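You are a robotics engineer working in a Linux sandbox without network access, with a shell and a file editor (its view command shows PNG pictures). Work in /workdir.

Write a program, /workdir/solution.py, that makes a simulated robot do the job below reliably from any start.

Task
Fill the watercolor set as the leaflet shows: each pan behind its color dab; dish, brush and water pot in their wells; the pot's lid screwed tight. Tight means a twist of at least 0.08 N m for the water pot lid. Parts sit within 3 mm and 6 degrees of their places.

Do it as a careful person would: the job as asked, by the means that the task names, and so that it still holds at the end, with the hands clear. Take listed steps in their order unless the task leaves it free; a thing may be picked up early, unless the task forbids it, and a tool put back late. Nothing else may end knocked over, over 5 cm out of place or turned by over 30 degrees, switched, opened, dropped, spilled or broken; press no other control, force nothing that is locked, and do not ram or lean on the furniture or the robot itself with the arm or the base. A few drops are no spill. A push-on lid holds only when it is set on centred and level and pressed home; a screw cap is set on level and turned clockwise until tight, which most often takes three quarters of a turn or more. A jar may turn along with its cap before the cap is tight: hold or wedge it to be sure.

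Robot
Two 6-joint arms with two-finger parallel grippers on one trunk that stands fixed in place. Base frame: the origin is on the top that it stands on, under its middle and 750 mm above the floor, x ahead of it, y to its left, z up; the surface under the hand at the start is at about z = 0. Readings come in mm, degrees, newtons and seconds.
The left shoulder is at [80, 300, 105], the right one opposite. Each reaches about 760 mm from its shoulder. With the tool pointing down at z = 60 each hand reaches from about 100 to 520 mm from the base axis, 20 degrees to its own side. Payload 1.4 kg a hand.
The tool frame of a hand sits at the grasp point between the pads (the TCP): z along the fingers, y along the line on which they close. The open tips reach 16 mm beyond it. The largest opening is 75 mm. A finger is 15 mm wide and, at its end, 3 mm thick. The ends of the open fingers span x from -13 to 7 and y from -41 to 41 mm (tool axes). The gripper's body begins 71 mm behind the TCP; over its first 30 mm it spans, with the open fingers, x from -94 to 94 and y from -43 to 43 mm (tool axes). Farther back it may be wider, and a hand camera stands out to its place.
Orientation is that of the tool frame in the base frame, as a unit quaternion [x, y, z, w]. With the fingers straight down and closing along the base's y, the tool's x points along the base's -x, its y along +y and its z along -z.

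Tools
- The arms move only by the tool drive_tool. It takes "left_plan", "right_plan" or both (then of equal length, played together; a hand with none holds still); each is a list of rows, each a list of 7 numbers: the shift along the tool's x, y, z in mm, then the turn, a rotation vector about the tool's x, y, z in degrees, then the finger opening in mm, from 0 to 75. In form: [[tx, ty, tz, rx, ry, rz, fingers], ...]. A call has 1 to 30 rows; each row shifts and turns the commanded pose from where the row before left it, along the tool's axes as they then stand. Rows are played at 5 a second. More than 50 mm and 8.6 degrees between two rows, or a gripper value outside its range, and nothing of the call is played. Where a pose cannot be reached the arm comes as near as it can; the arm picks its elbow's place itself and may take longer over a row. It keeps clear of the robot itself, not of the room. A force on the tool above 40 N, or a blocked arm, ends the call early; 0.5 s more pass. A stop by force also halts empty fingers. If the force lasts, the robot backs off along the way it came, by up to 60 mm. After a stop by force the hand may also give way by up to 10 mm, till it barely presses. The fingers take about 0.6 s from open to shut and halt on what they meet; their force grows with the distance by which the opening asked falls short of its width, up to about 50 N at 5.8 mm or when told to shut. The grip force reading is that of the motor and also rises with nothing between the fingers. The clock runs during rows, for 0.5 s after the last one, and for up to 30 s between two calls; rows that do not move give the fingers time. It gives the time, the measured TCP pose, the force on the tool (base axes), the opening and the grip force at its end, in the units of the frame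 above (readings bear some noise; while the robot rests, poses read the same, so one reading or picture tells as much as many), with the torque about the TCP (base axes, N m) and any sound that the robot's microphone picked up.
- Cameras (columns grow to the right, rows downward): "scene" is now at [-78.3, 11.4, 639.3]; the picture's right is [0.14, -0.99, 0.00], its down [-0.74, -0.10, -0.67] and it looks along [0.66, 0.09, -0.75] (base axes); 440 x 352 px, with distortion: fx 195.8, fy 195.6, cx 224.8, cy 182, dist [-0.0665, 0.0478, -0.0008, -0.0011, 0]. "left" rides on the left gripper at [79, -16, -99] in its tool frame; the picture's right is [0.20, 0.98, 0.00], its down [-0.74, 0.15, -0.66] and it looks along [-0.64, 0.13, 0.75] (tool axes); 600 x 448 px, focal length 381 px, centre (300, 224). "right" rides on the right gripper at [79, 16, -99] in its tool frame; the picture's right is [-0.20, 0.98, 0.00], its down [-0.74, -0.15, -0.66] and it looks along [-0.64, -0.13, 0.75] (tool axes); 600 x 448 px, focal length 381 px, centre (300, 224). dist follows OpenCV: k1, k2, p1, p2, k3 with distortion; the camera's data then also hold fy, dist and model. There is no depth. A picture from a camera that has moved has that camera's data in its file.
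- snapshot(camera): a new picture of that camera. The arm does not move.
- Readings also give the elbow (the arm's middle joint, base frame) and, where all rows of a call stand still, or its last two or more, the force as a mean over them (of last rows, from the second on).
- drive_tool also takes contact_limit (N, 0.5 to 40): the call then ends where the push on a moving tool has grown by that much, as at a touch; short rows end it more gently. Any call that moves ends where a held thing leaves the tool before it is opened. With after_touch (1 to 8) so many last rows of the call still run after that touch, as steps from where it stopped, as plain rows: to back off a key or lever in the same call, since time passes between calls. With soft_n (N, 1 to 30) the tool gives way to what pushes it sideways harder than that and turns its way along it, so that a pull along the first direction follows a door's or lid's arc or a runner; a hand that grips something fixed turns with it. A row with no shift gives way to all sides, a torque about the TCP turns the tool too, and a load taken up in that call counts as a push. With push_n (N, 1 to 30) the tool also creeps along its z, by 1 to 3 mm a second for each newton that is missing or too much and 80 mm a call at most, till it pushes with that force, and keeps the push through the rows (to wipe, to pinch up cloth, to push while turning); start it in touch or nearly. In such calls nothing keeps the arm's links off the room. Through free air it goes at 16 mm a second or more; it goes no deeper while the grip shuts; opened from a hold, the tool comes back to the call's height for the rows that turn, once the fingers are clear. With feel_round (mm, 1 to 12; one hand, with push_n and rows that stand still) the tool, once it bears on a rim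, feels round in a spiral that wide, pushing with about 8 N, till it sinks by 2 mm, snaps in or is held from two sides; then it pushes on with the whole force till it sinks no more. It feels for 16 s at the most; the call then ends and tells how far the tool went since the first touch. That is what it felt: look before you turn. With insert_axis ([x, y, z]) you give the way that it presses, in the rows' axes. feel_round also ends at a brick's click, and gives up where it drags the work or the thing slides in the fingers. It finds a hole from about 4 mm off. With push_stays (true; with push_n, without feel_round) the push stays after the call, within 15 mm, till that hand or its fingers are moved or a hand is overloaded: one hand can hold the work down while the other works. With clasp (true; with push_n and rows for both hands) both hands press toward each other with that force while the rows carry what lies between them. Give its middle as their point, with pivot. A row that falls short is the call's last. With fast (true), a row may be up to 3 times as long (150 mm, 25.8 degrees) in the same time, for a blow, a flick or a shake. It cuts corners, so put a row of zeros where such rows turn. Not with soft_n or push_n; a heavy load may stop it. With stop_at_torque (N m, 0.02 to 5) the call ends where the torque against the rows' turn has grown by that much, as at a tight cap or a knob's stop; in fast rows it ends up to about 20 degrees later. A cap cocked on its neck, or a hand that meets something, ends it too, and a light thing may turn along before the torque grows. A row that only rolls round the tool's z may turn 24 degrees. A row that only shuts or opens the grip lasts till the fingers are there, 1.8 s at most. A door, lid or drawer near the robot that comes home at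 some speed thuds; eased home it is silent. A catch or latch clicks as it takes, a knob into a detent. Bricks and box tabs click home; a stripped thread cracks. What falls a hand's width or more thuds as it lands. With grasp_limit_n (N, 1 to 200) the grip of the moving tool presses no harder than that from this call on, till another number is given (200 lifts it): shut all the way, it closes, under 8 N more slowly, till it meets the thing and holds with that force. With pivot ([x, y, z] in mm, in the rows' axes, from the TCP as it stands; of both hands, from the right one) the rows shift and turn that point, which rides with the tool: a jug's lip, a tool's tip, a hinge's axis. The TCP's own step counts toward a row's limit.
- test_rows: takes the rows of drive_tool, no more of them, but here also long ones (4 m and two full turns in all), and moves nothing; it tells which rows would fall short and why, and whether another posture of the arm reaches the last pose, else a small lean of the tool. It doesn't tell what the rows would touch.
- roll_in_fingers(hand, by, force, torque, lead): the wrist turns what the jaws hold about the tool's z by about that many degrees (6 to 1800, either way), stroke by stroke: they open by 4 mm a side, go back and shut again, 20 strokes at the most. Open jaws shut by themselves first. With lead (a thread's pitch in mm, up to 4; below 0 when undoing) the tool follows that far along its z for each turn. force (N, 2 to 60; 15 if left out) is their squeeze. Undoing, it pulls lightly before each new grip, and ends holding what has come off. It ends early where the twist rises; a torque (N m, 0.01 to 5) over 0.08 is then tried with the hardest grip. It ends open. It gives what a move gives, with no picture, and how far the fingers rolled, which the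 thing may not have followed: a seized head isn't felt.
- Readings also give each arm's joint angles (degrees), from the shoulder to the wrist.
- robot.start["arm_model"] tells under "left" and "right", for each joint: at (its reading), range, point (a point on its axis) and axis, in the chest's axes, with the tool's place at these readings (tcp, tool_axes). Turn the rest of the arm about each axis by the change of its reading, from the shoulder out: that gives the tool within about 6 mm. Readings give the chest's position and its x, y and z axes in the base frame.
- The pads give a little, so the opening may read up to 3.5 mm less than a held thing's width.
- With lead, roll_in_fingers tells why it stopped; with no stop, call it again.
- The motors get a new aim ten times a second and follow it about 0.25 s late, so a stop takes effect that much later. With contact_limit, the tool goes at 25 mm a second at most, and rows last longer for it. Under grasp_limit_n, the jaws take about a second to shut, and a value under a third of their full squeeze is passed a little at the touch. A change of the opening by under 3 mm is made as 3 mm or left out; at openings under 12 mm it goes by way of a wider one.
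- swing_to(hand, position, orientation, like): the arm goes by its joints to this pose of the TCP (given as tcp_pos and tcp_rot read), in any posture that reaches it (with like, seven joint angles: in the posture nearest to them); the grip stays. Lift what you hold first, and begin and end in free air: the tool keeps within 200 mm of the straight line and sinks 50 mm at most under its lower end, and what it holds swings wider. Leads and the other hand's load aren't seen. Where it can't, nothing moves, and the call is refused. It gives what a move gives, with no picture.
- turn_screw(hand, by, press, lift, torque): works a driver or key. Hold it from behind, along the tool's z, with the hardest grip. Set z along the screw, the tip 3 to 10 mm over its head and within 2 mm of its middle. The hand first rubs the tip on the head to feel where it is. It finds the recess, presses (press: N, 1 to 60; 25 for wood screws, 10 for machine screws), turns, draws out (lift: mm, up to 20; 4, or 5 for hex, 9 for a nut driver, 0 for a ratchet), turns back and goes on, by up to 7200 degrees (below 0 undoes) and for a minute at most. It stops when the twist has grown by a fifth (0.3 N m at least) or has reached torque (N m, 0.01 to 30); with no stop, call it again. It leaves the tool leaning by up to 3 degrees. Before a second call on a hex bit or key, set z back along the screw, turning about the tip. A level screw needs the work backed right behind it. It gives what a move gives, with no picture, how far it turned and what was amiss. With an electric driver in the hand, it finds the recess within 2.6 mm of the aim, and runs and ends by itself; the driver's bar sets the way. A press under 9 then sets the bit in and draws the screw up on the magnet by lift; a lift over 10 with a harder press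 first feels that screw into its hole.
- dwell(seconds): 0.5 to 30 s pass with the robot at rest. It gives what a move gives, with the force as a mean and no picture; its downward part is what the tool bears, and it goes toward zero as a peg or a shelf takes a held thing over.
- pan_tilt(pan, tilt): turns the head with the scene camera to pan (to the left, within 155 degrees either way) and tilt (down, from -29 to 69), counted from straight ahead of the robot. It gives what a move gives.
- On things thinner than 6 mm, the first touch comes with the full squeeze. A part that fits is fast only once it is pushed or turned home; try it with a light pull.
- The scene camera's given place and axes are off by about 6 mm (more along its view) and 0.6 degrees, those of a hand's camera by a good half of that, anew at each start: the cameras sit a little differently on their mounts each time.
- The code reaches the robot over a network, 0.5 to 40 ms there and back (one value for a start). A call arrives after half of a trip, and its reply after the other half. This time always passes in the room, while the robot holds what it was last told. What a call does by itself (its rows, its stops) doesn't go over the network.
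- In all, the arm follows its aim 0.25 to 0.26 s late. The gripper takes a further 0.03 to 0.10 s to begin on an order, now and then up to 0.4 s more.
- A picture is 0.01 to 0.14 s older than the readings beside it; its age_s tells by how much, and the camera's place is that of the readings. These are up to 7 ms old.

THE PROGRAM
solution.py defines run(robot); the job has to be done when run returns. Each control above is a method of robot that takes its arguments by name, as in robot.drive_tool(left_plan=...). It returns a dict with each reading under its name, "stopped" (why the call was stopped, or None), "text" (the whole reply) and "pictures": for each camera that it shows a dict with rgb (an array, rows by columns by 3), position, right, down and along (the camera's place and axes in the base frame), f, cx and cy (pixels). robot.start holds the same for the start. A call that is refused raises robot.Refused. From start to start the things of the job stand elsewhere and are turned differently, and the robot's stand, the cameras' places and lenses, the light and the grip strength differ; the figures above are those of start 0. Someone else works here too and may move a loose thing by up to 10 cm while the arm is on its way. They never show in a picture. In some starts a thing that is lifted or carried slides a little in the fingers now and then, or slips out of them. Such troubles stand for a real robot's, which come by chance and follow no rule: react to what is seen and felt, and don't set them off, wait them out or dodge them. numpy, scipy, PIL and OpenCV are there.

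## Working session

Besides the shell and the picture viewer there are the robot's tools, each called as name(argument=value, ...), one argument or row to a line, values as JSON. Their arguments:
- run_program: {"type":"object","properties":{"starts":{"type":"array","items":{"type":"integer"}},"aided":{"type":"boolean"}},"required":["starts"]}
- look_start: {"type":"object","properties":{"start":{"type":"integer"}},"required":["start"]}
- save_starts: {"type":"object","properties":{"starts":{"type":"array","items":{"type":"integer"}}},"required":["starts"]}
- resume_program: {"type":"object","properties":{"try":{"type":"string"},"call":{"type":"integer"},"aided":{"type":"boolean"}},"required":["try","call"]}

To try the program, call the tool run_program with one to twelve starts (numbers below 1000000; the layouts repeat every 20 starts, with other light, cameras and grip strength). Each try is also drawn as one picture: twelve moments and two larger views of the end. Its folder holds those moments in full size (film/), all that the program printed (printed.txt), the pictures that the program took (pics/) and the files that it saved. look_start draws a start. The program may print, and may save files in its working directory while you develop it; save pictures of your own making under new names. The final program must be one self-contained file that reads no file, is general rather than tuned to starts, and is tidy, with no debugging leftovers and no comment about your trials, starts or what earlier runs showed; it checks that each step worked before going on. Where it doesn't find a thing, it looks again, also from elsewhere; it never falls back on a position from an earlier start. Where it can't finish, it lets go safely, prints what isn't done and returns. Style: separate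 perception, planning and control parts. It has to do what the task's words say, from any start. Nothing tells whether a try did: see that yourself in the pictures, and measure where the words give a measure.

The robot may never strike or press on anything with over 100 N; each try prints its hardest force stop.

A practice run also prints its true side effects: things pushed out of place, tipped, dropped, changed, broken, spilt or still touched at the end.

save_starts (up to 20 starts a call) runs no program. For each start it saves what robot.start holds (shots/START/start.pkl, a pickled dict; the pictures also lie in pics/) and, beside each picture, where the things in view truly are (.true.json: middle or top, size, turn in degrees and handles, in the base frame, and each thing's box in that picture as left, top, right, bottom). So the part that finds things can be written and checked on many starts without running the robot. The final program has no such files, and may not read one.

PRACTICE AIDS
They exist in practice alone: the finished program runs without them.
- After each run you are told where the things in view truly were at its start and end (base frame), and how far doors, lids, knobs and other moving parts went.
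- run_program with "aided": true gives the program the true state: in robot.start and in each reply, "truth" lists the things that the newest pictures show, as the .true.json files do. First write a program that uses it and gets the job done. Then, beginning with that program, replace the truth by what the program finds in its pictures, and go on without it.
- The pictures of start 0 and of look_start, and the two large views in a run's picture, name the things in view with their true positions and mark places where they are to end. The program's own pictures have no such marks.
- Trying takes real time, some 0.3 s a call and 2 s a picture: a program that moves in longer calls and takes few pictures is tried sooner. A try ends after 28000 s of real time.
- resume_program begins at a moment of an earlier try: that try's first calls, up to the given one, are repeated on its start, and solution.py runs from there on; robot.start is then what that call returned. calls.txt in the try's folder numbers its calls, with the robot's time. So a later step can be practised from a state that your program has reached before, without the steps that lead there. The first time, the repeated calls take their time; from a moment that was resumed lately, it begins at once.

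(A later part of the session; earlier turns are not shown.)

View /workdir/runs/016_start23/film.png

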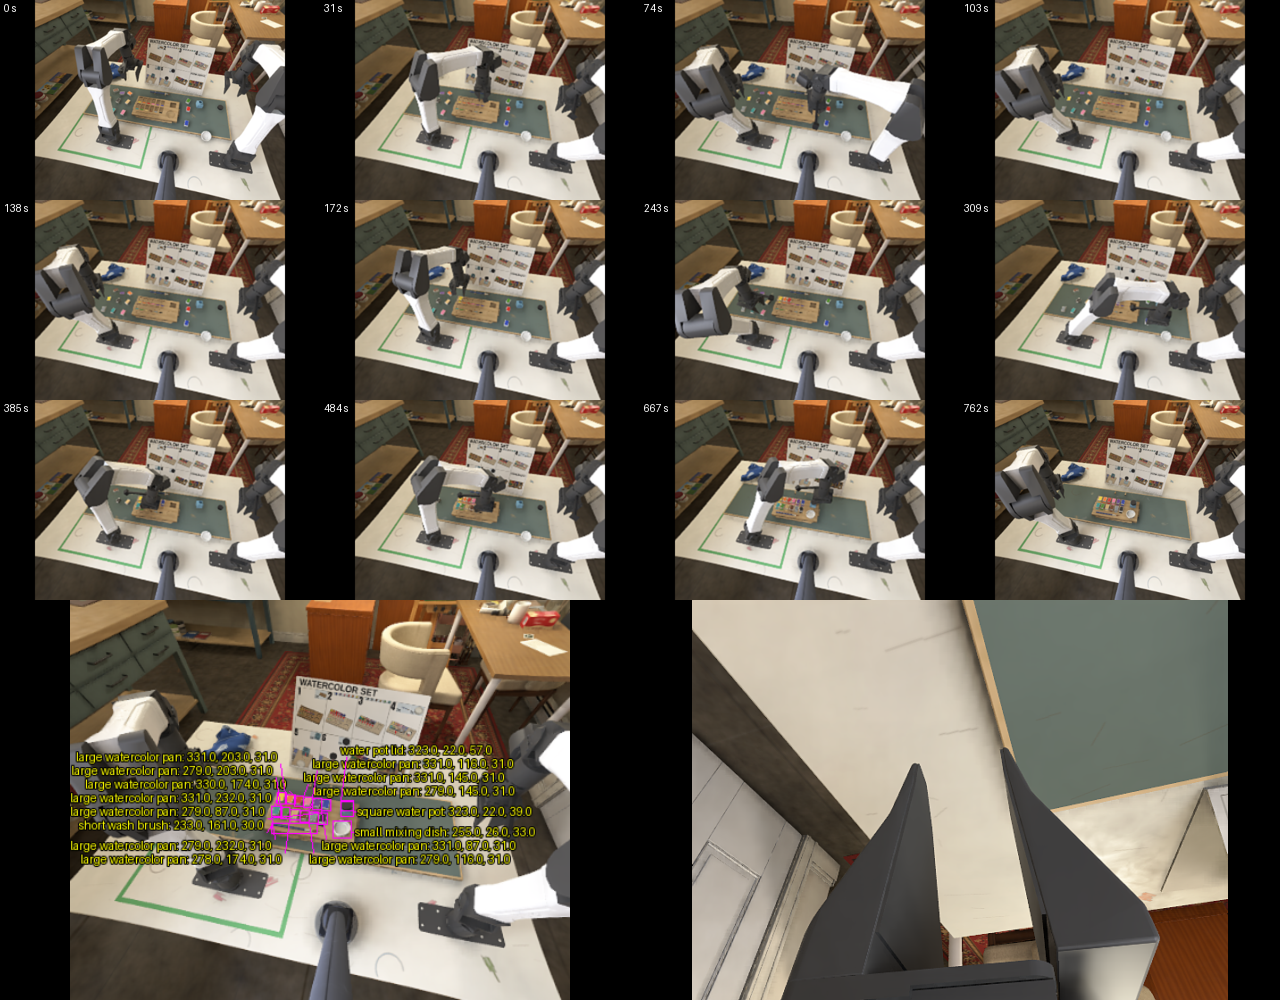

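run_program(
  starts=[40,44,46,48,49,50,51,52,56,57,58,59],
  aided=true,
)

```text
start 40: the program ran to its end; ended at 711 s after 386 calls; force stops 0; side effects: none; picture: runs/017_start40/film.png
truly, at the start (base frame, mm): large watercolor pan middle [380.0, 440.0, 19.0], turned -68.0 degrees; large watercolor pan middle [300.0, -70.0, 19.0], turned -89.0 degrees; square water pot middle [290.0, -152.0, 33.0], turned 81.0 degrees; large watercolor pan middle [220.0, 310.0, 19.0], turned -99.0 degrees; large watercolor pan middle [380.0, 375.0, 19.0], turned -110.0 degrees; short wash brush middle [409.0, 120.0, 23.0], turned -90.0 degrees; large watercolor pan middle [220.0, -70.0, 19.0], turned -95.0 degrees; large watercolor pan middle [220.0, 375.0, 19.0], turned -94.0 degrees; large watercolor pan middle [363.0, -90.0, 19.0], turned 19.0 degrees; large watercolor pan middle [307.0, 302.0, 19.0], turned -143.0 degrees; small mixing dish middle [210.0, -222.0, 20.0], turned 155.0 degrees; large watercolor pan middle [312.0, 390.0, 19.0], turned -175.0 degrees; large watercolor pan middle [380.0, 310.0, 19.0], turned -76.0 degrees; water pot lid middle [309.0, -283.0, 18.0], turned 88.0 degrees; watercolor board middle [305.0, 120.0, 12.0], turned -90.0 degrees; wooden pan holder middle [285.0, 120.0, 21.0], turned -90.0 degrees
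truly, at the end (base frame, mm): large watercolor pan middle [279.0, 145.0, 31.0], turned 90.0 degrees; large watercolor pan middle [331.0, 232.0, 31.0], turned -90.0 degrees; large watercolor pan middle [330.0, 174.0, 31.0], turned -90.0 degrees; square water pot middle [323.0, 22.0, 39.0], turned 1.0 degrees; large watercolor pan middle [330.0, 145.0, 31.0], turned 90.0 degrees; large watercolor pan middle [331.0, 116.0, 31.0], turned 90.0 degrees; short wash brush middle [233.0, 161.0, 29.0], turned -90.0 degrees; large watercolor pan middle [330.0, 86.0, 31.0], turned -90.0 degrees; large watercolor pan middle [279.0, 231.0, 31.0], turned -90.0 degrees; large watercolor pan middle [278.0, 115.0, 31.0], turned 90.0 degrees; large watercolor pan middle [279.0, 203.0, 31.0], turned 90.0 degrees; large watercolor pan middle [278.0, 174.0, 31.0], turned 90.0 degrees; small mixing dish middle [255.0, 26.0, 33.0], turned 70.0 degrees; large watercolor pan middle [278.0, 87.0, 31.0], turned 90.0 degrees; large watercolor pan middle [330.0, 202.0, 31.0], turned 90.0 degrees; water pot lid middle [323.0, 22.0, 57.0], turned -87.0 degrees
The set is filled and the lid is tight.

start 44: the program ran to its end; ended at 788 s after 449 calls; force stops 0; side effects: none; picture: runs/017_start44/film.png
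truly, at the start (base frame, mm): large watercolor pan middle [372.0, 435.0, 19.0], turned 149.0 degrees; large watercolor pan middle [300.0, -70.0, 19.0], turned -89.0 degrees; square water pot middle [294.0, -148.0, 33.0], turned 56.0 degrees; large watercolor pan middle [220.0, 310.0, 19.0], turned -99.0 degrees; large watercolor pan middle [380.0, 375.0, 19.0], turned -110.0 degrees; short wash brush middle [409.0, 120.0, 23.0], turned -90.0 degrees; large watercolor pan middle [220.0, -70.0, 19.0], turned -95.0 degrees; large watercolor pan middle [220.0, 375.0, 19.0], turned -94.0 degrees; large watercolor pan middle [380.0, -70.0, 19.0], turned -110.0 degrees; large watercolor pan middle [300.0, 310.0, 19.0], turned -110.0 degrees; small mixing dish middle [211.0, -214.0, 20.0], turned -48.0 degrees; large watercolor pan middle [300.0, 375.0, 19.0], turned -102.0 degrees; large watercolor pan middle [380.0, 310.0, 19.0], turned -76.0 degrees; water pot lid middle [357.0, -276.0, 18.0], turned 15.0 degrees; watercolor set leaflet middle [566.0, 193.0, 133.0], turned -93.0 degrees; watercolor board middle [305.0, 120.0, 12.0], turned -90.0 degrees
truly, at the end (base frame, mm): large watercolor pan middle [279.0, 144.0, 31.0], turned 90.0 degrees; large watercolor pan middle [331.0, 232.0, 31.0], turned -90.0 degrees; large watercolor pan middle [331.0, 173.0, 31.0], turned -90.0 degrees; square water pot middle [323.0, 22.0, 39.0], turned 91.0 degrees; large watercolor pan middle [331.0, 144.0, 31.0], turned 90.0 degrees; large watercolor pan middle [331.0, 116.0, 31.0], turned 90.0 degrees; short wash brush middle [233.0, 161.0, 29.0], turned -90.0 degrees; large watercolor pan middle [330.0, 87.0, 31.0], turned -90.0 degrees; large watercolor pan middle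 [279.0, 232.0, 31.0], turned -90.0 degrees; large watercolor pan middle [279.0, 115.0, 31.0], turned 90.0 degrees; large watercolor pan middle [279.0, 203.0, 31.0], turned -90.0 degrees; large watercolor pan middle [279.0, 174.0, 31.0], turned 90.0 degrees; small mixing dish middle [254.0, 25.0, 33.0], turned 15.0 degrees; large watercolor pan middle [279.0, 86.0, 31.0], turned 90.0 degrees; large watercolor pan middle [331.0, 202.0, 31.0], turned 90.0 degrees; water pot lid middle [323.0, 22.0, 57.0], turned -165.0 degrees
pan 2 of the front row: the left arm cannot reach there
freeing the hand: the left arm cannot reach there
The set is filled and the lid is tight.

start 46: the program ran to its end; ended at 866 s after 472 calls; force stops 0; side effects: none; picture: runs/017_start46/film.png
truly, at the start (base frame, mm): large watercolor pan middle [380.0, 440.0, 19.0], turned -68.0 degrees; large watercolor pan middle [300.0, -70.0, 19.0], turned -89.0 degrees; square water pot middle [372.0, -198.0, 33.0], turned 180.0 degrees; large watercolor pan middle [220.0, 310.0, 19.0], turned -99.0 degrees; large watercolor pan middle [375.0, 358.0, 19.0], turned -19.0 degrees; short wash brush middle [409.0, 120.0, 23.0], turned -90.0 degrees; large watercolor pan middle [220.0, -70.0, 19.0], turned -95.0 degrees; large watercolor pan middle [220.0, 375.0, 19.0], turned -94.0 degrees; large watercolor pan middle [393.0, -53.0, 19.0], turned 43.0 degrees; large watercolor pan middle [300.0, 310.0, 19.0], turned -110.0 degrees; small mixing dish middle [155.0, -224.0, 15.0], turned 19.0 degrees; large watercolor pan middle [300.0, 375.0, 19.0], turned -102.0 degrees; large watercolor pan middle [380.0, 310.0, 19.0], turned -76.0 degrees; water pot lid middle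 [377.0, -260.0, 18.0], turned 87.0 degrees; watercolor set leaflet middle [565.0, 134.0, 133.0], turned -89.0 degrees; watercolor board middle [305.0, 120.0, 12.0], turned -90.0 degrees
truly, at the end (base frame, mm): large watercolor pan middle [279.0, 145.0, 31.0], turned 90.0 degrees; large watercolor pan middle [331.0, 232.0, 31.0], turned -90.0 degrees; large watercolor pan middle [331.0, 173.0, 31.0], turned -90.0 degrees; square water pot middle [323.0, 22.0, 39.0], turned 91.0 degrees; large watercolor pan middle [331.0, 145.0, 31.0], turned 90.0 degrees; large watercolor pan middle [330.0, 116.0, 31.0], turned -90.0 degrees; short wash brush middle [233.0, 161.0, 29.0], turned -90.0 degrees; large watercolor pan middle [331.0, 87.0, 31.0], turned -90.0 degrees; large watercolor pan middle [279.0, 232.0, 31.0], turned -90.0 degrees; large watercolor pan middle [279.0, 116.0, 31.0], turned 90.0 degrees; large watercolor pan middle [279.0, 203.0, 31.0], turned 90.0 degrees; large watercolor pan middle [279.0, 174.0, 31.0], turned -90.0 degrees; small mixing dish middle [255.0, 25.0, 33.0], turned -152.0 degrees; large watercolor pan middle [279.0, 86.0, 31.0], turned -90.0 degrees; large watercolor pan middle [331.0, 202.0, 31.0], turned 90.0 degrees; water pot lid middle [323.0, 22.0, 57.0], turned 159.0 degrees
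pan 4 of the front row: the pan could not be lifted
pan 6 of the front row: the left arm was stopped on its way
dish: the right arm was stopped on its way
dish: the right arm cannot reach there
The set is filled and the lid is tight.

start 48: the program ran to its end; ended at 749 s after 423 calls; force stops 0; side effects: none; picture: runs/017_start48/film.png
truly, at the start (base frame, mm): large watercolor pan middle [394.0, 439.0, 19.0], turned 101.0 degrees; large watercolor pan middle [316.0, -70.0, 19.0], turned -20.0 degrees; square water pot middle [319.0, -301.0, 33.0], turned 34.0 degrees; large watercolor pan middle [220.0, 310.0, 19.0], turned -99.0 degrees; large watercolor pan middle [380.0, 375.0, 19.0], turned -110.0 degrees; short wash brush middle [409.0, 120.0, 23.0], turned -90.0 degrees; large watercolor pan middle [220.0, -70.0, 19.0], turned -95.0 degrees; large watercolor pan middle [220.0, 375.0, 19.0], turned -94.0 degrees; large watercolor pan middle [380.0, -70.0, 19.0], turned -110.0 degrees; large watercolor pan middle [300.0, 310.0, 19.0], turned -110.0 degrees; small mixing dish middle [167.0, -184.0, 19.0], turned -170.0 degrees; large watercolor pan middle [300.0, 375.0, 19.0], turned -102.0 degrees; large watercolor pan middle [380.0, 310.0, 19.0], turned -76.0 degrees; water pot lid middle [266.0, -140.0, 18.0], turned -129.0 degrees; watercolor board middle [305.0, 120.0, 12.0], turned -90.0 degrees; wooden pan holder middle [285.0, 120.0, 21.0], turned -90.0 degrees
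truly, at the end (base frame, mm): large watercolor pan middle [279.0, 145.0, 31.0], turned -90.0 degrees; large watercolor pan middle [331.0, 232.0, 31.0], turned -90.0 degrees; large watercolor pan middle [331.0, 174.0, 31.0], turned -90.0 degrees; square water pot middle [323.0, 22.0, 39.0], turned 1.0 degrees; large watercolor pan middle [331.0, 145.0, 31.0], turned 90.0 degrees; large watercolor pan middle [331.0, 116.0, 31.0], turned 90.0 degrees; short wash brush middle [233.0, 161.0, 29.0], turned -91.0 degrees; large watercolor pan middle [331.0, 87.0, 31.0], turned -90.0 degrees; large watercolor pan middle [279.0, 232.0, 31.0], turned -90.0 degrees; large watercolor pan middle [279.0, 115.0, 31.0], turned 90.0 degrees; large watercolor pan middle [279.0, 203.0, 31.0], turned 90.0 degrees; large watercolor pan middle [279.0, 173.0, 31.0], turned 90.0 degrees; small mixing dish middle [255.0, 26.0, 33.0], turned -3.0 degrees; large watercolor pan middle [278.0, 87.0, 31.0], turned 90.0 degrees; large watercolor pan middle [331.0, 203.0, 31.0], turned 90.0 degrees; water pot lid middle [323.0, 22.0, 57.0], turned 137.0 degrees
The set is filled and the lid is tight.

start 49: the program ran to its end; ended at 848 s after 454 calls; force stops 0; side effects: none; picture: runs/017_start49/film.png
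truly, at the start (base frame, mm): large watercolor pan middle [380.0, 440.0, 19.0], turned -68.0 degrees; large watercolor pan middle [300.0, -70.0, 19.0], turned -89.0 degrees; square water pot middle [319.0, -288.0, 33.0], turned -101.0 degrees; large watercolor pan middle [220.0, 310.0, 19.0], turned -99.0 degrees; large watercolor pan middle [380.0, 375.0, 19.0], turned -110.0 degrees; short wash brush middle [409.0, 120.0, 23.0], turned -90.0 degrees; large watercolor pan middle [220.0, -70.0, 19.0], turned -95.0 degrees; large watercolor pan middle [220.0, 375.0, 19.0], turned -94.0 degrees; large watercolor pan middle [380.0, -70.0, 19.0], turned -110.0 degrees; large watercolor pan middle [300.0, 310.0, 19.0], turned -110.0 degrees; small mixing dish middle [237.0, -288.0, 20.0], turned -59.0 degrees; large watercolor pan middle [300.0, 375.0, 19.0], turned -102.0 degrees; large watercolor pan middle [380.0, 310.0, 19.0], turned -76.0 degrees; water pot lid middle [225.0, -129.0, 18.0], turned 36.0 degrees; watercolor board middle [305.0, 120.0, 12.0], turned -90.0 degrees; wooden pan holder middle [285.0, 120.0, 21.0], turned -90.0 degrees
truly, at the end (base frame, mm): large watercolor pan middle [279.0, 145.0, 31.0], turned 90.0 degrees; large watercolor pan middle [331.0, 232.0, 31.0], turned 90.0 degrees; large watercolor pan middle [331.0, 174.0, 31.0], turned -90.0 degrees; square water pot middle [323.0, 22.0, 39.0], turned -89.0 degrees; large watercolor pan middle [331.0, 145.0, 31.0], turned -90.0 degrees; large watercolor pan middle [331.0, 116.0, 31.0], turned 90.0 degrees; short wash brush middle [233.0, 161.0, 29.0], turned -90.0 degrees; large watercolor pan middle [331.0, 87.0, 31.0], turned -90.0 degrees; large watercolor pan middle [279.0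, 232.0, 31.0], turned -90.0 degrees; large watercolor pan middle [279.0, 116.0, 31.0], turned 90.0 degrees; large watercolor pan middle [279.0, 203.0, 31.0], turned 90.0 degrees; large watercolor pan middle [279.0, 174.0, 31.0], turned -91.0 degrees; small mixing dish middle [255.0, 26.0, 33.0], turned 47.0 degrees; large watercolor pan middle [279.0, 87.0, 31.0], turned 90.0 degrees; large watercolor pan middle [331.0, 203.0, 31.0], turned 90.0 degrees; water pot lid middle [323.0, 22.0, 57.0], turned 176.0 degrees
dish: the dish could not be lifted
water pot: the right arm was stopped on its way
The set is filled and the lid is tight.

start 50: the program ran to its end; ended at 771 s after 402 calls; force stops 0; side effects: none; picture: runs/017_start50/film.png
truly, at the start (base frame, mm): large watercolor pan middle [366.0, 451.0, 19.0], turned -47.0 degrees; large watercolor pan middle [300.0, -70.0, 19.0], turned -89.0 degrees; square water pot middle [246.0, -126.0, 33.0], turned 75.0 degrees; large watercolor pan middle [220.0, 310.0, 19.0], turned -99.0 degrees; large watercolor pan middle [380.0, 375.0, 19.0], turned -110.0 degrees; short wash brush middle [409.0, 120.0, 23.0], turned -90.0 degrees; large watercolor pan middle [220.0, -70.0, 19.0], turned -95.0 degrees; large watercolor pan middle [364.0, -70.0, 19.0], turned -138.0 degrees; large watercolor pan middle [300.0, 310.0, 19.0], turned -110.0 degrees; small mixing dish middle [187.0, -206.0, 20.0], turned 124.0 degrees; large watercolor pan middle [300.0, 375.0, 19.0], turned -102.0 degrees; large watercolor pan middle [380.0, 310.0, 19.0], turned -76.0 degrees; water pot lid middle [315.0, -287.0, 18.0], turned -77.0 degrees; watercolor set leaflet middle [575.0, 159.0, 133.0],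 turned -85.0 degrees; watercolor board middle [305.0, 120.0, 12.0], turned -90.0 degrees; wooden pan holder middle [285.0, 120.0, 21.0], turned -90.0 degrees
truly, at the end (base frame, mm): large watercolor pan middle [279.0, 145.0, 31.0], turned 90.0 degrees; large watercolor pan middle [331.0, 232.0, 31.0], turned -90.0 degrees; large watercolor pan middle [331.0, 174.0, 31.0], turned -90.0 degrees; square water pot middle [323.0, 22.0, 39.0], turned 91.0 degrees; large watercolor pan middle [331.0, 145.0, 31.0], turned 90.0 degrees; large watercolor pan middle [331.0, 116.0, 31.0], turned 90.0 degrees; short wash brush middle [233.0, 161.0, 29.0], turned -90.0 degrees; large watercolor pan middle [331.0, 87.0, 31.0], turned -90.0 degrees; large watercolor pan middle [279.0, 232.0, 31.0], turned -90.0 degrees; large watercolor pan middle [279.0, 116.0, 31.0], turned 90.0 degrees; large watercolor pan middle [279.0, 203.0, 31.0], turned 90.0 degrees; large watercolor pan middle [279.0, 174.0, 31.0], turned 90.0 degrees; small mixing dish middle [255.0, 26.0, 33.0], turned 3.0 degrees; large watercolor pan middle [279.0, 87.0, 31.0], turned 90.0 degrees; large watercolor pan middle [331.0, 203.0, 31.0], turned 90.0 degrees; water pot lid middle [323.0, 22.0, 57.0], turned 111.0 degrees
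The set is filled and the lid is tight.

start 51: the program ran to its end; ended at 787 s after 412 calls; force stops 0; side effects: none; picture: runs/017_start51/film.png
truly, at the start (base frame, mm): large watercolor pan middle [380.0, 440.0, 19.0], turned -68.0 degrees; large watercolor pan middle [300.0, -70.0, 19.0], turned -89.0 degrees; square water pot middle [371.0, -135.0, 33.0], turned -172.0 degrees; large watercolor pan middle [220.0, 310.0, 19.0], turned -99.0 degrees; large watercolor pan middle [380.0, 375.0, 19.0], turned -110.0 degrees; short wash brush middle [409.0, 120.0, 23.0], turned -90.0 degrees; large watercolor pan middle [223.0, -52.0, 19.0], turned 69.0 degrees; large watercolor pan middle [220.0, 375.0, 19.0], turned -94.0 degrees; large watercolor pan middle [380.0, -70.0, 19.0], turned -110.0 degrees; large watercolor pan middle [300.0, 310.0, 19.0], turned -110.0 degrees; small mixing dish middle [161.0, -194.0, 16.0], turned -150.0 degrees; large watercolor pan middle [282.0, 389.0, 19.0], turned 19.0 degrees; large watercolor pan middle [380.0, 310.0, 19.0], turned -76.0 degrees; water pot lid middle [333.0, -281.0, 18.0], turned -31.0 degrees; watercolor board middle [305.0, 120.0, 12.0], turned -90.0 degrees; wooden pan holder middle [285.0, 120.0, 21.0], turned -90.0 degrees
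truly, at the end (base frame, mm): large watercolor pan middle [279.0, 144.0, 31.0], turned 90.0 degrees; large watercolor pan middle [331.0, 232.0, 31.0], turned -90.0 degrees; large watercolor pan middle [331.0, 174.0, 31.0], turned -90.0 degrees; square water pot middle [323.0, 22.0, 39.0], turned -179.0 degrees; large watercolor pan middle [330.0, 145.0, 31.0], turned 90.0 degrees; large watercolor pan middle [330.0, 116.0, 31.0], turned 90.0 degrees; short wash brush middle [233.0, 161.0, 30.0], turned -90.0 degrees; large watercolor pan middle [330.0, 87.0, 31.0], turned 90.0 degrees; large watercolor pan middle [279.0, 232.0, 31.0], turned -90.0 degrees; large watercolor pan middle [278.0, 116.0, 31.0], turned 90.0 degrees; large watercolor pan middle [279.0, 203.0, 31.0], turned 89.0 degrees; large watercolor pan middle [279.0, 174.0, 31.0], turned -90.0 degrees; small mixing dish middle [255.0, 25.0, 33.0], turned 10.0 degrees; large watercolor pan middle [278.0, 87.0, 31.0], turned -90.0 degrees; large watercolor pan middle [331.0, 203.0, 31.0], turned 90.0 degrees; water pot lid middle [323.0, 22.0, 57.0], turned 148.0 degrees
dish: the right arm cannot reach there
The set is filled and the lid is tight.

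start 52: the program ran to its end; ended at 891 s after 450 calls; force stops 0; side effects: none; picture: runs/017_start52/film.png
truly, at the start (base frame, mm): large watercolor pan middle [330.0, 540.0, 19.0], turned -68.0 degrees; large watercolor pan middle [250.0, 540.0, 19.0], turned -77.0 degrees; large watercolor pan middle [250.0, 30.0, 19.0], turned -89.0 degrees; square water pot middle [316.0, -103.0, 33.0], turned 155.0 degrees; large watercolor pan middle [170.0, 410.0, 19.0], turned -99.0 degrees; large watercolor pan middle [314.0, 470.0, 19.0], turned -22.0 degrees; short wash brush middle [359.0, 220.0, 23.0], turned -90.0 degrees; large watercolor pan middle [170.0, 30.0, 19.0], turned -95.0 degrees; large watercolor pan middle [170.0, 475.0, 19.0], turned -94.0 degrees; large watercolor pan middle [170.0, 540.0, 19.0], turned -83.0 degrees; large watercolor pan middle [330.0, 30.0, 19.0], turned -110.0 degrees; large watercolor pan middle [250.0, 410.0, 19.0], turned -110.0 degrees; small mixing dish middle [209.0, -89.0, 20.0], turned 120.0 degrees; large watercolor pan middle [250.0, 475.0, 19.0], turned -102.0 degrees; large watercolor pan middle [326.0, 390.0, 19.0], turned 66.0 degrees; water pot lid middle [260.0, -166.0, 18.0], turned 52.0 degrees
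truly, at the end (base frame, mm): large watercolor pan middle [229.0, 245.0, 31.0], turned 90.0 degrees; large watercolor pan middle [281.0, 332.0, 31.0], turned -90.0 degrees; large watercolor pan middle [281.0, 273.0, 31.0], turned -90.0 degrees; square water pot middle [273.0, 122.0, 39.0], turned -179.0 degrees; large watercolor pan middle [281.0, 244.0, 31.0], turned 90.0 degrees; large watercolor pan middle [281.0, 215.0, 31.0], turned -90.0 degrees; short wash brush middle [183.0, 261.0, 29.0], turned -90.0 degrees; large watercolor pan middle [281.0, 186.0, 31.0], turned -90.0 degrees; large watercolor pan middle [229.0, 331.0, 31.0], turned 90.0 degrees; large watercolor pan middle [229.0, 216.0, 31.0], turned 90.0 degrees; large watercolor pan middle [229.0, 303.0, 31.0], turned -90.0 degrees; large watercolor pan middle [229.0, 274.0, 31.0], turned 90.0 degrees; small mixing dish middle [205.0, 126.0, 33.0], turned 108.0 degrees; large watercolor pan middle [229.0, 187.0, 31.0], turned 90.0 degrees; large watercolor pan middle [281.0, 302.0, 31.0], turned -90.0 degrees; water pot lid middle [273.0, 122.0, 57.0], turned 123.0 degrees
pan 6 of the back row: the pan is not as it was seen before
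pan 1 of the front row: the left arm was stopped on its way
lid: the left arm cannot reach there
The set is filled and the lid is tight.

start 56: the program ran to its end; ended at 733 s after 401 calls; force stops 0; side effects: none; picture: runs/017_start56/film.png
truly, at the start (base frame, mm): large watercolor pan middle [380.0, 440.0, 19.0], turned -68.0 degrees; large watercolor pan middle [313.0, -76.0, 19.0], turned 73.0 degrees; square water pot middle [312.0, -274.0, 33.0], turned 83.0 degrees; large watercolor pan middle [220.0, 310.0, 19.0], turned -99.0 degrees; large watercolor pan middle [375.0, 390.0, 19.0], turned 29.0 degrees; short wash brush middle [409.0, 120.0, 23.0], turned -90.0 degrees; large watercolor pan middle [220.0, -70.0, 19.0], turned -95.0 degrees; large watercolor pan middle [380.0, -70.0, 19.0], turned -110.0 degrees; large watercolor pan middle [300.0, 310.0, 19.0], turned -110.0 degrees; small mixing dish middle [276.0, -191.0, 20.0], turned 96.0 degrees; large watercolor pan middle [300.0, 375.0, 19.0], turned -102.0 degrees; large watercolor pan middle [390.0, 324.0, 19.0], turned -46.0 degrees; water pot lid middle [257.0, -310.0, 18.0], turned 90.0 degrees; watercolor board middle [305.0, 120.0, 12.0], turned -90.0 degrees; wooden pan holder middle [285.0, 120.0, 21.0], turned -90.0 degrees; napkin middle [562.0, 527.0, 18.0], its own corners [[598.0, 561.0, 1.0], [642.0, 478.0, 1.0], [567.0, 600.0, 1.0], [527.0, 620.0, 1.0]], 22% lying open
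truly, at the end (base frame, mm): large watercolor pan middle [279.0, 145.0, 31.0], turned 90.0 degrees; large watercolor pan middle [331.0, 232.0, 31.0], turned 90.0 degrees; large watercolor pan middle [331.0, 174.0, 31.0], turned 90.0 degrees; square water pot middle [323.0, 22.0, 39.0], turned 1.0 degrees; large watercolor pan middle [331.0, 145.0, 31.0], turned 90.0 degrees; large watercolor pan middle [331.0, 116.0, 31.0], turned -90.0 degrees; short wash brush middle [233.0, 162.0, 29.0], turned -90.0 degrees; large watercolor pan middle [330.0, 87.0, 31.0], turned -90.0 degrees; large watercolor pan middle [279.0, 232.0, 31.0], turned -90.0 degrees; large watercolor pan middle [279.0, 116.0, 31.0], turned 90.0 degrees; large watercolor pan middle [279.0, 203.0, 31.0], turned 90.0 degrees; large watercolor pan middle [279.0, 174.0, 31.0], turned -90.0 degrees; small mixing dish middle [254.0, 26.0, 33.0], turned 101.0 degrees; large watercolor pan middle [279.0, 87.0, 31.0], turned 90.0 degrees; large watercolor pan middle [331.0, 203.0, 31.0], turned -90.0 degrees; water pot lid middle [323.0, 22.0, 57.0], turned -123.0 degrees
The set is filled and the lid is tight.

start 57: the program ran to its end; ended at 900 s after 470 calls; force stops 0; side effects: none; picture: runs/017_start57/film.png
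truly, at the start (base frame, mm): large watercolor pan middle [380.0, 440.0, 19.0], turned -68.0 degrees; large watercolor pan middle [300.0, -70.0, 19.0], turned -89.0 degrees; square water pot middle [291.0, -200.0, 33.0], turned -147.0 degrees; large watercolor pan middle [220.0, 310.0, 19.0], turned -99.0 degrees; large watercolor pan middle [387.0, 358.0, 19.0], turned 134.0 degrees; short wash brush middle [409.0, 120.0, 23.0], turned -90.0 degrees; large watercolor pan middle [220.0, -70.0, 19.0], turned -95.0 degrees; large watercolor pan middle [380.0, -70.0, 19.0], turned -110.0 degrees; large watercolor pan middle [300.0, 310.0, 19.0], turned -110.0 degrees; small mixing dish middle [201.0, -196.0, 20.0], turned 75.0 degrees; large watercolor pan middle [308.0, 358.0, 19.0], turned -132.0 degrees; large watercolor pan middle [397.0, 291.0, 19.0], turned -11.0 degrees; water pot lid middle [311.0, -311.0, 18.0], turned -23.0 degrees; watercolor set leaflet middle [572.0, 184.0, 133.0], turned -95.0 degrees; watercolor board middle [305.0, 120.0, 12.0], turned -90.0 degrees; wooden pan holder middle [285.0, 120.0, 21.0], turned -90.0 degrees
truly, at the end (base frame, mm): large watercolor pan middle [279.0, 145.0, 31.0], turned 90.0 degrees; large watercolor pan middle [331.0, 232.0, 31.0], turned -90.0 degrees; large watercolor pan middle [331.0, 174.0, 31.0], turned -90.0 degrees; square water pot middle [323.0, 22.0, 39.0], turned -179.0 degrees; large watercolor pan middle [331.0, 145.0, 31.0], turned 90.0 degrees; large watercolor pan middle [331.0, 116.0, 31.0], turned 90.0 degrees; short wash brush middle [233.0, 161.0, 29.0], turned -90.0 degrees; large watercolor pan middle [331.0, 87.0, 31.0], turned -90.0 degrees; large watercolor pan middle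 [279.0, 232.0, 31.0], turned -90.0 degrees; large watercolor pan middle [279.0, 116.0, 31.0], turned 90.0 degrees; large watercolor pan middle [279.0, 203.0, 31.0], turned 90.0 degrees; large watercolor pan middle [279.0, 174.0, 31.0], turned 90.0 degrees; small mixing dish middle [254.0, 26.0, 33.0], turned 75.0 degrees; large watercolor pan middle [279.0, 87.0, 31.0], turned 90.0 degrees; large watercolor pan middle [331.0, 203.0, 31.0], turned 90.0 degrees; water pot lid middle [323.0, 22.0, 57.0], turned 159.0 degrees
pan 2 of the back row: the left arm was stopped on its way
water pot: the right arm was stopped on its way
The set is filled and the lid is tight.

start 58: the program ran to its end; ended at 794 s after 410 calls; force stops 0; side effects: none; picture: runs/017_start58/film.png
truly, at the start (base frame, mm): large watercolor pan middle [380.0, 440.0, 19.0], turned -68.0 degrees; large watercolor pan middle [300.0, -70.0, 19.0], turned -89.0 degrees; square water pot middle [356.0, -252.0, 33.0], turned 104.0 degrees; large watercolor pan middle [220.0, 310.0, 19.0], turned -99.0 degrees; large watercolor pan middle [383.0, 394.0, 19.0], turned -111.0 degrees; short wash brush middle [409.0, 120.0, 23.0], turned -90.0 degrees; large watercolor pan middle [215.0, -89.0, 19.0], turned -84.0 degrees; large watercolor pan middle [220.0, 375.0, 19.0], turned -94.0 degrees; large watercolor pan middle [380.0, -85.0, 19.0], turned 177.0 degrees; large watercolor pan middle [300.0, 310.0, 19.0], turned -110.0 degrees; small mixing dish middle [247.0, -293.0, 20.0], turned -129.0 degrees; large watercolor pan middle [313.0, 383.0, 19.0], turned 103.0 degrees; large watercolor pan middle [380.0, 310.0, 19.0], turned -76.0 degrees; water pot lid middle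 [292.0, -152.0, 18.0], turned 27.0 degrees; watercolor board middle [305.0, 120.0, 12.0], turned -90.0 degrees; watercolor set leaflet middle [578.0, 140.0, 133.0], turned -85.0 degrees
truly, at the end (base frame, mm): large watercolor pan middle [279.0, 145.0, 31.0], turned 90.0 degrees; large watercolor pan middle [331.0, 232.0, 31.0], turned -91.0 degrees; large watercolor pan middle [331.0, 174.0, 31.0], turned -90.0 degrees; square water pot middle [323.0, 22.0, 39.0], turned 1.0 degrees; large watercolor pan middle [331.0, 145.0, 31.0], turned 90.0 degrees; large watercolor pan middle [331.0, 116.0, 31.0], turned 90.0 degrees; short wash brush middle [233.0, 161.0, 29.0], turned -90.0 degrees; large watercolor pan middle [331.0, 87.0, 31.0], turned -90.0 degrees; large watercolor pan middle [279.0, 232.0, 31.0], turned -90.0 degrees; large watercolor pan middle [279.0, 116.0, 31.0], turned 90.0 degrees; large watercolor pan middle [279.0, 203.0, 31.0], turned 90.0 degrees; large watercolor pan middle [279.0, 174.0, 31.0], turned -90.0 degrees; small mixing dish middle [255.0, 26.0, 33.0], turned 8.0 degrees; large watercolor pan middle [279.0, 87.0, 31.0], turned -90.0 degrees; large watercolor pan middle [331.0, 203.0, 31.0], turned 90.0 degrees; water pot lid middle [323.0, 22.0, 57.0], turned 111.0 degrees
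The set is filled and the lid is tight.

start 59: the program ran to its end; ended at 720 s after 383 calls; force stops 0; side effects: none; picture: runs/017_start59/film.png
truly, at the start (base frame, mm): large watercolor pan middle [300.0, -20.0, 19.0], turned -89.0 degrees; square water pot middle [321.0, -86.0, 33.0], turned 13.0 degrees; large watercolor pan middle [220.0, 360.0, 19.0], turned -99.0 degrees; large watercolor pan middle [380.0, 425.0, 19.0], turned -110.0 degrees; short wash brush middle [409.0, 170.0, 23.0], turned -90.0 degrees; large watercolor pan middle [204.0, -9.0, 19.0], turned -122.0 degrees; large watercolor pan middle [220.0, 490.0, 19.0], turned -83.0 degrees; large watercolor pan middle [380.0, -20.0, 19.0], turned -110.0 degrees; large watercolor pan middle [300.0, 360.0, 19.0], turned -110.0 degrees; small mixing dish middle [183.0, -133.0, 20.0], turned 28.0 degrees; large watercolor pan middle [380.0, 360.0, 19.0], turned -76.0 degrees; water pot lid middle [317.0, -234.0, 18.0], turned -24.0 degrees; watercolor board middle [305.0, 170.0, 12.0], turned -90.0 degrees; wooden pan holder middle [285.0, 170.0, 21.0], turned -90.0 degrees; watercolor set leaflet middle [570.0, 159.0, 133.0], turned -92.0 degrees; napkin middle [562.0, 577.0, 18.0], its own corners [[598.0, 611.0, 1.0], [642.0, 528.0, 1.0], [567.0, 650.0, 1.0], [527.0, 670.0, 1.0]], 22% lying open
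truly, at the end (base frame, mm): large watercolor pan middle [279.0, 195.0, 31.0], turned -90.0 degrees; large watercolor pan middle [331.0, 282.0, 31.0], turned -90.0 degrees; large watercolor pan middle [331.0, 224.0, 31.0], turned -90.0 degrees; square water pot middle [323.0, 72.0, 39.0], turned 91.0 degrees; large watercolor pan middle [331.0, 195.0, 31.0], turned 90.0 degrees; large watercolor pan middle [331.0, 166.0, 31.0], turned 90.0 degrees; short wash brush middle [233.0, 211.0, 29.0], turned -90.0 degrees; large watercolor pan middle [331.0, 137.0, 31.0], turned -90.0 degrees; large watercolor pan middle [279.0, 282.0, 31.0], turned -90.0 degrees; large watercolor pan middle [279.0, 166.0, 31.0], turned 90.0 degrees; large watercolor pan middle [279.0, 252.0, 31.0], turned 90.0 degrees; large watercolor pan middle [279.0, 224.0, 31.0], turned 90.0 degrees; small mixing dish middle [255.0, 76.0, 33.0], turned -155.0 degrees; large watercolor pan middle [279.0, 137.0, 31.0], turned 90.0 degrees; large watercolor pan middle [331.0, 253.0, 31.0], turned 90.0 degrees; water pot lid middle [323.0, 72.0, 57.0], turned 89.0 degrees
The set is filled and the lid is tight.
```

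```bash
cd /workdir; for d in runs/017*; do grep -E "STOP|SOUND|SHORT|RECOVER" $d/log.txt | grep -v "torque grew" | cut -c1-200 | sed "s|^|${d#runs/017_start} |"; done
```

```text
44 [207   376s]    SHORT ['roached as far as the arm can: row 1 (row 1: joint 4 at its end (1 is at the shoulder); short by 6.0 mm and 0.0 degrees)']
44 [207   376s] RECOVER the left arm cannot reach there
44 [208   377s]    SHORT ['roached as far as the arm can: row 1 (row 1: joint 4 at its end (1 is at the shoulder); short by 8.0 mm and 0.0 degrees)']
46 [261   476s]    STOP drive_tool stopped in row 2 (left hand): the held thing left the tool; the commanded pose is now the measured one
46 [261   476s] RECOVER the pan could not be lifted
46 [314   574s]    STOP drive_tool stopped in row 14 (left hand): the held thing left the tool; the commanded pose is now the measured one
46 [314   574s] RECOVER the left arm was stopped on its way
46 [339   613s]    STOP drive_tool stopped in row 12 (right hand): the arm was blocked (arm near the robot's body); the commanded pose is now the measured one
46 [339   613s] RECOVER the right arm was stopped on its way
46 [340   614s]    SHORT ["h, approached as far as the arm can: row 4 (row 4: the arm would meet the robot's body; short by 6.0 mm and 6.0 degrees)"]
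46 [340   614s] RECOVER the right arm cannot reach there
49 [299   575s]    STOP drive_tool stopped in row 2 (right hand): the held thing left the tool; the commanded pose is now the measured one
49 [299   575s] RECOVER the dish could not be lifted
49 [352   678s]    STOP drive_tool stopped in row 9 (right hand): the held thing left the tool; the commanded pose is now the measured one
49 [352   678s] RECOVER the right arm was stopped on its way
51 [286   544s]    SHORT [" approached as far as the arm can: row 10 (row 10: the arm would meet the robot's body; short by 6.0 mm and 5.0 degrees)"]
51 [286   544s] RECOVER the right arm cannot reach there
52 [181   388s] RECOVER the pan is not as it was seen before
52 [208   436s]    STOP drive_tool stopped in row 9 (left hand): the held thing left the tool; the commanded pose is now the measured one
52 [208   436s] RECOVER the left arm was stopped on its way
52 [375   744s]    SHORT ['ached as far as the arm can: row 18 (row 18: joint 4 at its end (1 is at the shoulder); short by 8.0 mm and 4.0 degrees)']
52 [375   744s] RECOVER the left arm cannot reach there
57 [ 89   160s]    STOP drive_tool stopped in row 6 (left hand): the held thing left the tool; the commanded pose is now the measured one
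57 [ 89   160s] RECOVER the left arm was stopped on its way
57 [396   747s]    STOP drive_tool stopped in row 8 (right hand): the held thing left the tool; the commanded pose is now the measured one
57 [396   747s] RECOVER the right arm was stopped on its way
```

```bash
cd /workdir; ctx(){ n=$(grep -n "^\[ *$2 .*RECOVER" runs/017_start$1/log.txt | head -1 | cut -d: -f1); echo "=== $1 $2"; sed -n "$((n-$3)),$((n+$4))p" runs/017_start$1/log.txt | grep -v "settle 0" | cut -c1-175; }; ctx 44 207 12 26; ctx 46 339 5 16; ctx 51 286 5 10; ctx 52 375 8 12
```

```text
=== 44 207
[199   360s] look left pic59 at [ -6.2 112.5  84. ] sup 0.92 n 126 corr [-0.2 -0.7 -0.1  0.   0.1 -0.2] cpu 1.4 parts 16
[199   360s]      upd pan [ -6. 112.  31.] y0 t0 ERR[-0.3  0.   0. ] dy0.0 tt0 r175
[199   360s] FILL pan 2 of the front row
[199   360s] PLAN pan 2 of the front row: left w32.0 pan [  95.5 -190.3   19. ] y160 t0 ERR[ 0.2 -0.3 -0. ] dy-0.1 tt0 tilt 0->0 rest None cpu 0.1
[200   366s]    follow 18 err [-0.4  0.4  0.5 -0.2 -0.1  0. ] F [-0.3  0.   0.3] gap 57.5
[201   366s] look left pic60 at [  94.7 -189.9   74.1] sup 0.94 n 124 corr [-0.1  0.3 -0.4  0.1  0.2  0.1] cpu 2.5 parts 16
[201   366s]      upd pan [  95.4 -190.    18.8] y160 t0 ERR[ 0.1  0.  -0.2] dy-0.0 tt0 r177
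[202   369s]    settle 1 calls err [-1.1 -0.1  0.1  0.  -0.1  0. ] F [ 1.7 -1.   0.4]
[204   372s]    settle 2 calls err [-0.7 -0.2  0.8 -0.1 -0.1  0. ] F [-1.2  1.1  0.2]
[205   374s]    grip gap 31.5
[207   376s]    SHORT ['roached as far as the arm can: row 1 (row 1: joint 4 at its end (1 is at the shoulder); short by 6.0 mm and 0.0 degrees)']
[207   376s] RECOVER the left arm cannot reach there
[208   377s]    SHORT ['roached as far as the arm can: row 1 (row 1: joint 4 at its end (1 is at the shoulder); short by 8.0 mm and 0.0 degrees)']
[210   381s]    follow 10 err [ 0.1  1.3  1.7 -0.5 -0.3  0.2] F [-0.4 -0.5 -0.1] gap 31.5
[211   381s] look left pic61 at [ -66.3 -239.4   53.5] sup 0.94 n 77 corr [-0.7 -0.3  0.5 -0.   0.   0. ] cpu 0.6 parts 15
[211   381s]      upd water pot [   9.6 -268.3   33.2] y57 t0 ERR[ 0.3 -0.3  0.2] dy0.6 tt0 r185
[211   381s]      held pan [ -65.2 -239.1   37.5] y-60 t1 ERR[-0.5 -0.1  0.5] dy0.3 tt1 d [-0.4 -0.  -0.3 -0.1 -0.3 -0. ] sup 0.94 n 66
[214   384s]    settle 3 calls err [ 0.1  0.2 -0.7 -0.2 -0.1 -0.1] F [ 1.  -1.4 -0.1]
[215   385s]    settle 1 calls err [ 0.4 -0.2  0.8 -0.3 -0.1 -0.2] F [ 1.  -1.7  2.4]
[215   385s]    release [0. 0. 0. 0. 0. 0.]
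[217   387s]    follow 2 err [-0.1  1.  -1.3  0.   0.   0.1] F [ 0.   0.6 -1.1] gap 45.4
[219   388s] look left pic62 at [ -66.6 -239.7   72.5] sup 0.98 n 110 corr [-0.6 -0.4  0.2  0.   0.  -0. ] cpu 0.2 parts 16
[219   388s]      upd pan [ -65.  -240.6   19.3] y-60 t0 ERR[-0.3 -0.6  0.3] dy-0.2 tt0 r175
[219   388s] PLAN pan 2 of the front row: left w32.0 pan [ -65.  -240.6   19.3] y-60 t0 ERR[-0.3 -0.6  0.3] dy-0.2 tt0 tilt 0->0 rest None cpu 0.1
[220   390s]    follow 3 err [-0.2  0.4  1.4 -0.1  0.2 -0. ] F [0.  0.8 0.1] gap 57.5
[221   390s] look left pic63 at [ -65.7 -240.5   75.8] sup 0.97 n 121 corr [-0.1 -0.   0.1  0.   0.  -0. ] cpu 0.2 parts 16
[221   390s]      upd pan [ -65.  -240.6   19.3] y-60 t0 ERR[-0.3 -0.6  0.3] dy-0.2 tt0 r178
[222   391s]    settle 1 calls err [-0.5 -0.   1.1 -0.   0.2 -0.1] F [ 0.1 -0.9 -0.5]
[225   394s]    settle 3 calls err [ 0.2 -0.5  0.2 -0.1 -0.1 -0.2] F [-0.3  0.3  1.6]
[226   397s]    grip gap 31.5
[228   402s]    follow 19 err [-0.5  0.1 -0.7  0.2 -0.1  0. ] F [-0.1  0.5 -0.4] gap 31.5
[229   402s] look left pic64 at [-6.1 83.6 69. ] sup 0.94 n 153 corr [0.4 0.4 0.  0.1 0.1 0.1] cpu 1.2 parts 15
[229   402s]      held pan [-6.1 83.5 52.7] y0 t0 ERR[-0.4  0.5 -0.3] dy0.2 tt0 d [ 0.1  0.  -0.4 -0.1 -0.2 -0.1] sup 0.91 n 66
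[232   406s]    settle 3 calls err [0.1 0.6 0.5 0.  0.  0.2] F [-1.3  0.3 -0.1]
[233   410s]    follow 5 err [ 0.  -0.4  1.6 -0.4 -0.1  0. ] F [1.7 1.8 7.5] gap 31.5
=== 46 339
[337   604s] PLAN dish: right w52.0 dish [-129.9 -343.9   15.3] y0 t18 ERR[-0.2  0.1  0.3] dy0.0 tt18 tilt 9->10 rest None cpu 0.0
[338   610s]    follow 19 err [-1.8  0.7  0.7  0.5  0.   0.4] F [ 0.4 -0.6 -0.6] gap 30.4
[339   613s]    STOP drive_tool stopped in row 12 (right hand): the arm was blocked (arm near the robot's body); the commanded pose is now the measured one
[339   613s]    follow 11 err [19.6 -4.9 13.8 -0.8  0.4  1.2] F [-0.9  0.7 -0.3] gap 74.8
[339   613s] RECOVER the right arm was stopped on its way
[339   613s] PLAN dish: right w52.0 dish [-129.9 -343.9   15.3] y0 t18 ERR[-0.2  0.1  0.3] dy0.0 tt18 tilt 10->20 rest None cpu 0.0
[340   614s]    SHORT ["h, approached as far as the arm can: row 4 (row 4: the arm would meet the robot's body; short by 6.0 mm and 6.0 degrees)"]
[340   614s] RECOVER the right arm cannot reach there
[340   614s] PLAN dish: right w52.0 dish [-129.9 -343.9   15.3] y0 t18 ERR[-0.2  0.1  0.3] dy0.0 tt18 tilt 13->30 rest None cpu 0.0
[341   616s]    follow 5 err [-0.2  0.9  0.1 -0.2  0.1 -0.1] F [-0.2 -0.2  0.3] gap 74.8
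[342   616s] look right pic89 at [-121.3 -349.5   68.1] sup 1.00 n 21 corr [0. 0. 0. 0. 0. 0.] cpu 2.8 parts 16
[342   616s]      upd dish [-130.9 -343.5   16.3] y-6 t19 ERR[-1.2  0.5  1.3] dy0.0 tt18 r167
[343   620s]    settle 1 calls err [-1.   1.3  0.7  0.   0.   0.1] F [ 0.1  0.2 -0.7]
[345   622s]    settle 2 calls err [-0.8  0.3 -0.1 -0.   0.3  0.1] F [-0.9  1.   0. ]
[346   625s]    grip gap 50.6
[349   634s]    follow 19 err [ 0.1  0.2 -0.1  0.1  0.5 -0.5] F [ 0.9 -0.4  0.7] gap 49.9
[350   634s] look right pic90 at [-34.7 -92.7  66.7] sup 0.90 n 110 corr [ 0.9 -0.3 -0.4 -0.   0.1 -0.1] cpu 0.6 parts 15
[350   634s]      held dish [-27.9 -94.6  52.7] y164 t1 ERR[-0.2  0.4  0.7] dy0.0 tt1 d [ 0.9  0.   0.8 -0.1 -0.1  0.3] sup 0.75 n 62
[353   638s]    settle 3 calls err [ 0.2 -0.6 -0.4  0.4  0.1  0.3] F [ 0.4  0.9 -0.5]
=== 51 286
[283   532s] FILL dish
[283   532s] PLAN dish: right w52.0 dish [-124.1 -313.8   16.6] y3 t23 ERR[-0.1  0.2  0.6] dy0.0 tt23 tilt 23->0 rest None cpu 0.0
[284   537s]    follow 19 err [-0.6  1.3 -1.  -0.  -0.1 -0.1] F [-0.2  0.  -0.7] gap 29.5
[286   544s]    SHORT [" approached as far as the arm can: row 10 (row 10: the arm would meet the robot's body; short by 6.0 mm and 5.0 degrees)"]
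[286   544s] RECOVER the right arm cannot reach there
[286   544s] PLAN dish: right w52.0 dish [-124.1 -313.8   16.6] y3 t23 ERR[-0.1  0.2  0.6] dy0.0 tt23 tilt 13->10 rest None cpu 0.0
[287   550s]    follow 14 err [ 0.8  0.5  0.5  0.1 -0.4  0.4] F [-0.2  0.9  0.6] gap 75.0
[288   550s] look right pic83 at [-135.8 -313.    70.2] sup 0.99 n 52 corr [0.  0.  0.6 0.  0.  0. ] cpu 4.1 parts 16
[288   550s]      upd dish [-124.4 -314.    16.6] y3 t23 ERR[-0.4 -0.   0.6] dy0.0 tt23 r173
[289   555s]    settle 1 calls err [-0.1  0.  -0.3  0.1 -0.4  0.1] F [0.5 0.1 1.1]
[290   556s]    settle 1 calls err [ 0.4 -0.4  0.3  0.1 -0.3  0.1] F [ 0.5 -1.  -0.3]
[291   559s]    grip gap 51.0
[294   570s]    follow 22 err [-1.1 -0.   1.   0.1 -0.3  0.1] F [ 0.  -0.6 -0.3] gap 51.0
=== 52 375
[369   731s]      held water pot [ 38.1 -97.8  39.3] y-0 t0 ERR[-0.2  0.2  0.3] dy-0.0 tt0 d [-0.2  0.   0.  -0.  -0.3 -0.2] sup 0.92 n 57
[369   731s]    release [ 0.1  0.2  0.7 -0.2 -0.2 -0. ]
[371   734s]    follow 2 err [-0.  -0.4 -1.8  0.   0.1 -0.3] F [1.  0.  0.1] gap 49.6
[373   735s] look left pic105 at [ 29.6 -97.9  89.2] sup 0.96 n 71 corr [ 0.1  0.3 -0.2 -0.   0.   0. ] cpu 0.2 parts 16
[373   735s]      upd water pot [ 38.1 -98.1  38.5] y0 t0 ERR[-0.2 -0.1 -0.5] dy0.0 tt0 r166
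[373   735s] FILL lid
[373   735s] PLAN lid: left w33.0 lid [  25.1 -385.8   18. ] y3 t0 ERR[-0.2  0.2 -0. ] dy0.0 tt0 tilt 0->0 rest None cpu 0.0
[375   744s]    SHORT ['ached as far as the arm can: row 18 (row 18: joint 4 at its end (1 is at the shoulder); short by 8.0 mm and 4.0 degrees)']
[375   744s] RECOVER the left arm cannot reach there
[375   744s] PLAN lid: right w33.0 lid [  25.1 -385.8   18. ] y3 t0 ERR[-0.2  0.2 -0. ] dy0.0 tt0 tilt 0->0 rest [ -65. -300.   12.] cpu 0.4
[377   754s]    follow 34 err [ 1.2 -0.5  2.2  0.2 -0.1 -0.4] F [ 0.  -0.1 -0.8] gap 31.8
[378   757s]    follow 12 err [ 0.  -0.9  1.6  0.4  0.   0.2] F [-0.4 -0.1  0.1] gap 58.1
[379   757s] look right pic106 at [  24.3 -387.1   70.6] sup 1.00 n 30 corr [-0.4 -0.5 -0.4 -0.   0.1  0. ] cpu 0.1 parts 16
[379   757s]      upd lid [  25.7 -386.    17.8] y5 t0 ERR[ 0.4 -0.  -0.2] dy0.0 tt0 r174
[380   758s]    settle 1 calls err [-0.7 -0.9  0.3  0.3  0.3 -0.1] F [0.  0.3 0. ]
[381   760s]    settle 1 calls err [-0.4 -0.5  0.8  0.3  0.2 -0.1] F [0.  0.5 0.6]
[382   762s]    grip gap 31.8
[384   765s]    follow 9 err [-0.1 -1.4  1.1  0.1 -0.   0.3] F [-0.9  0.3  0.1] gap 31.8
```

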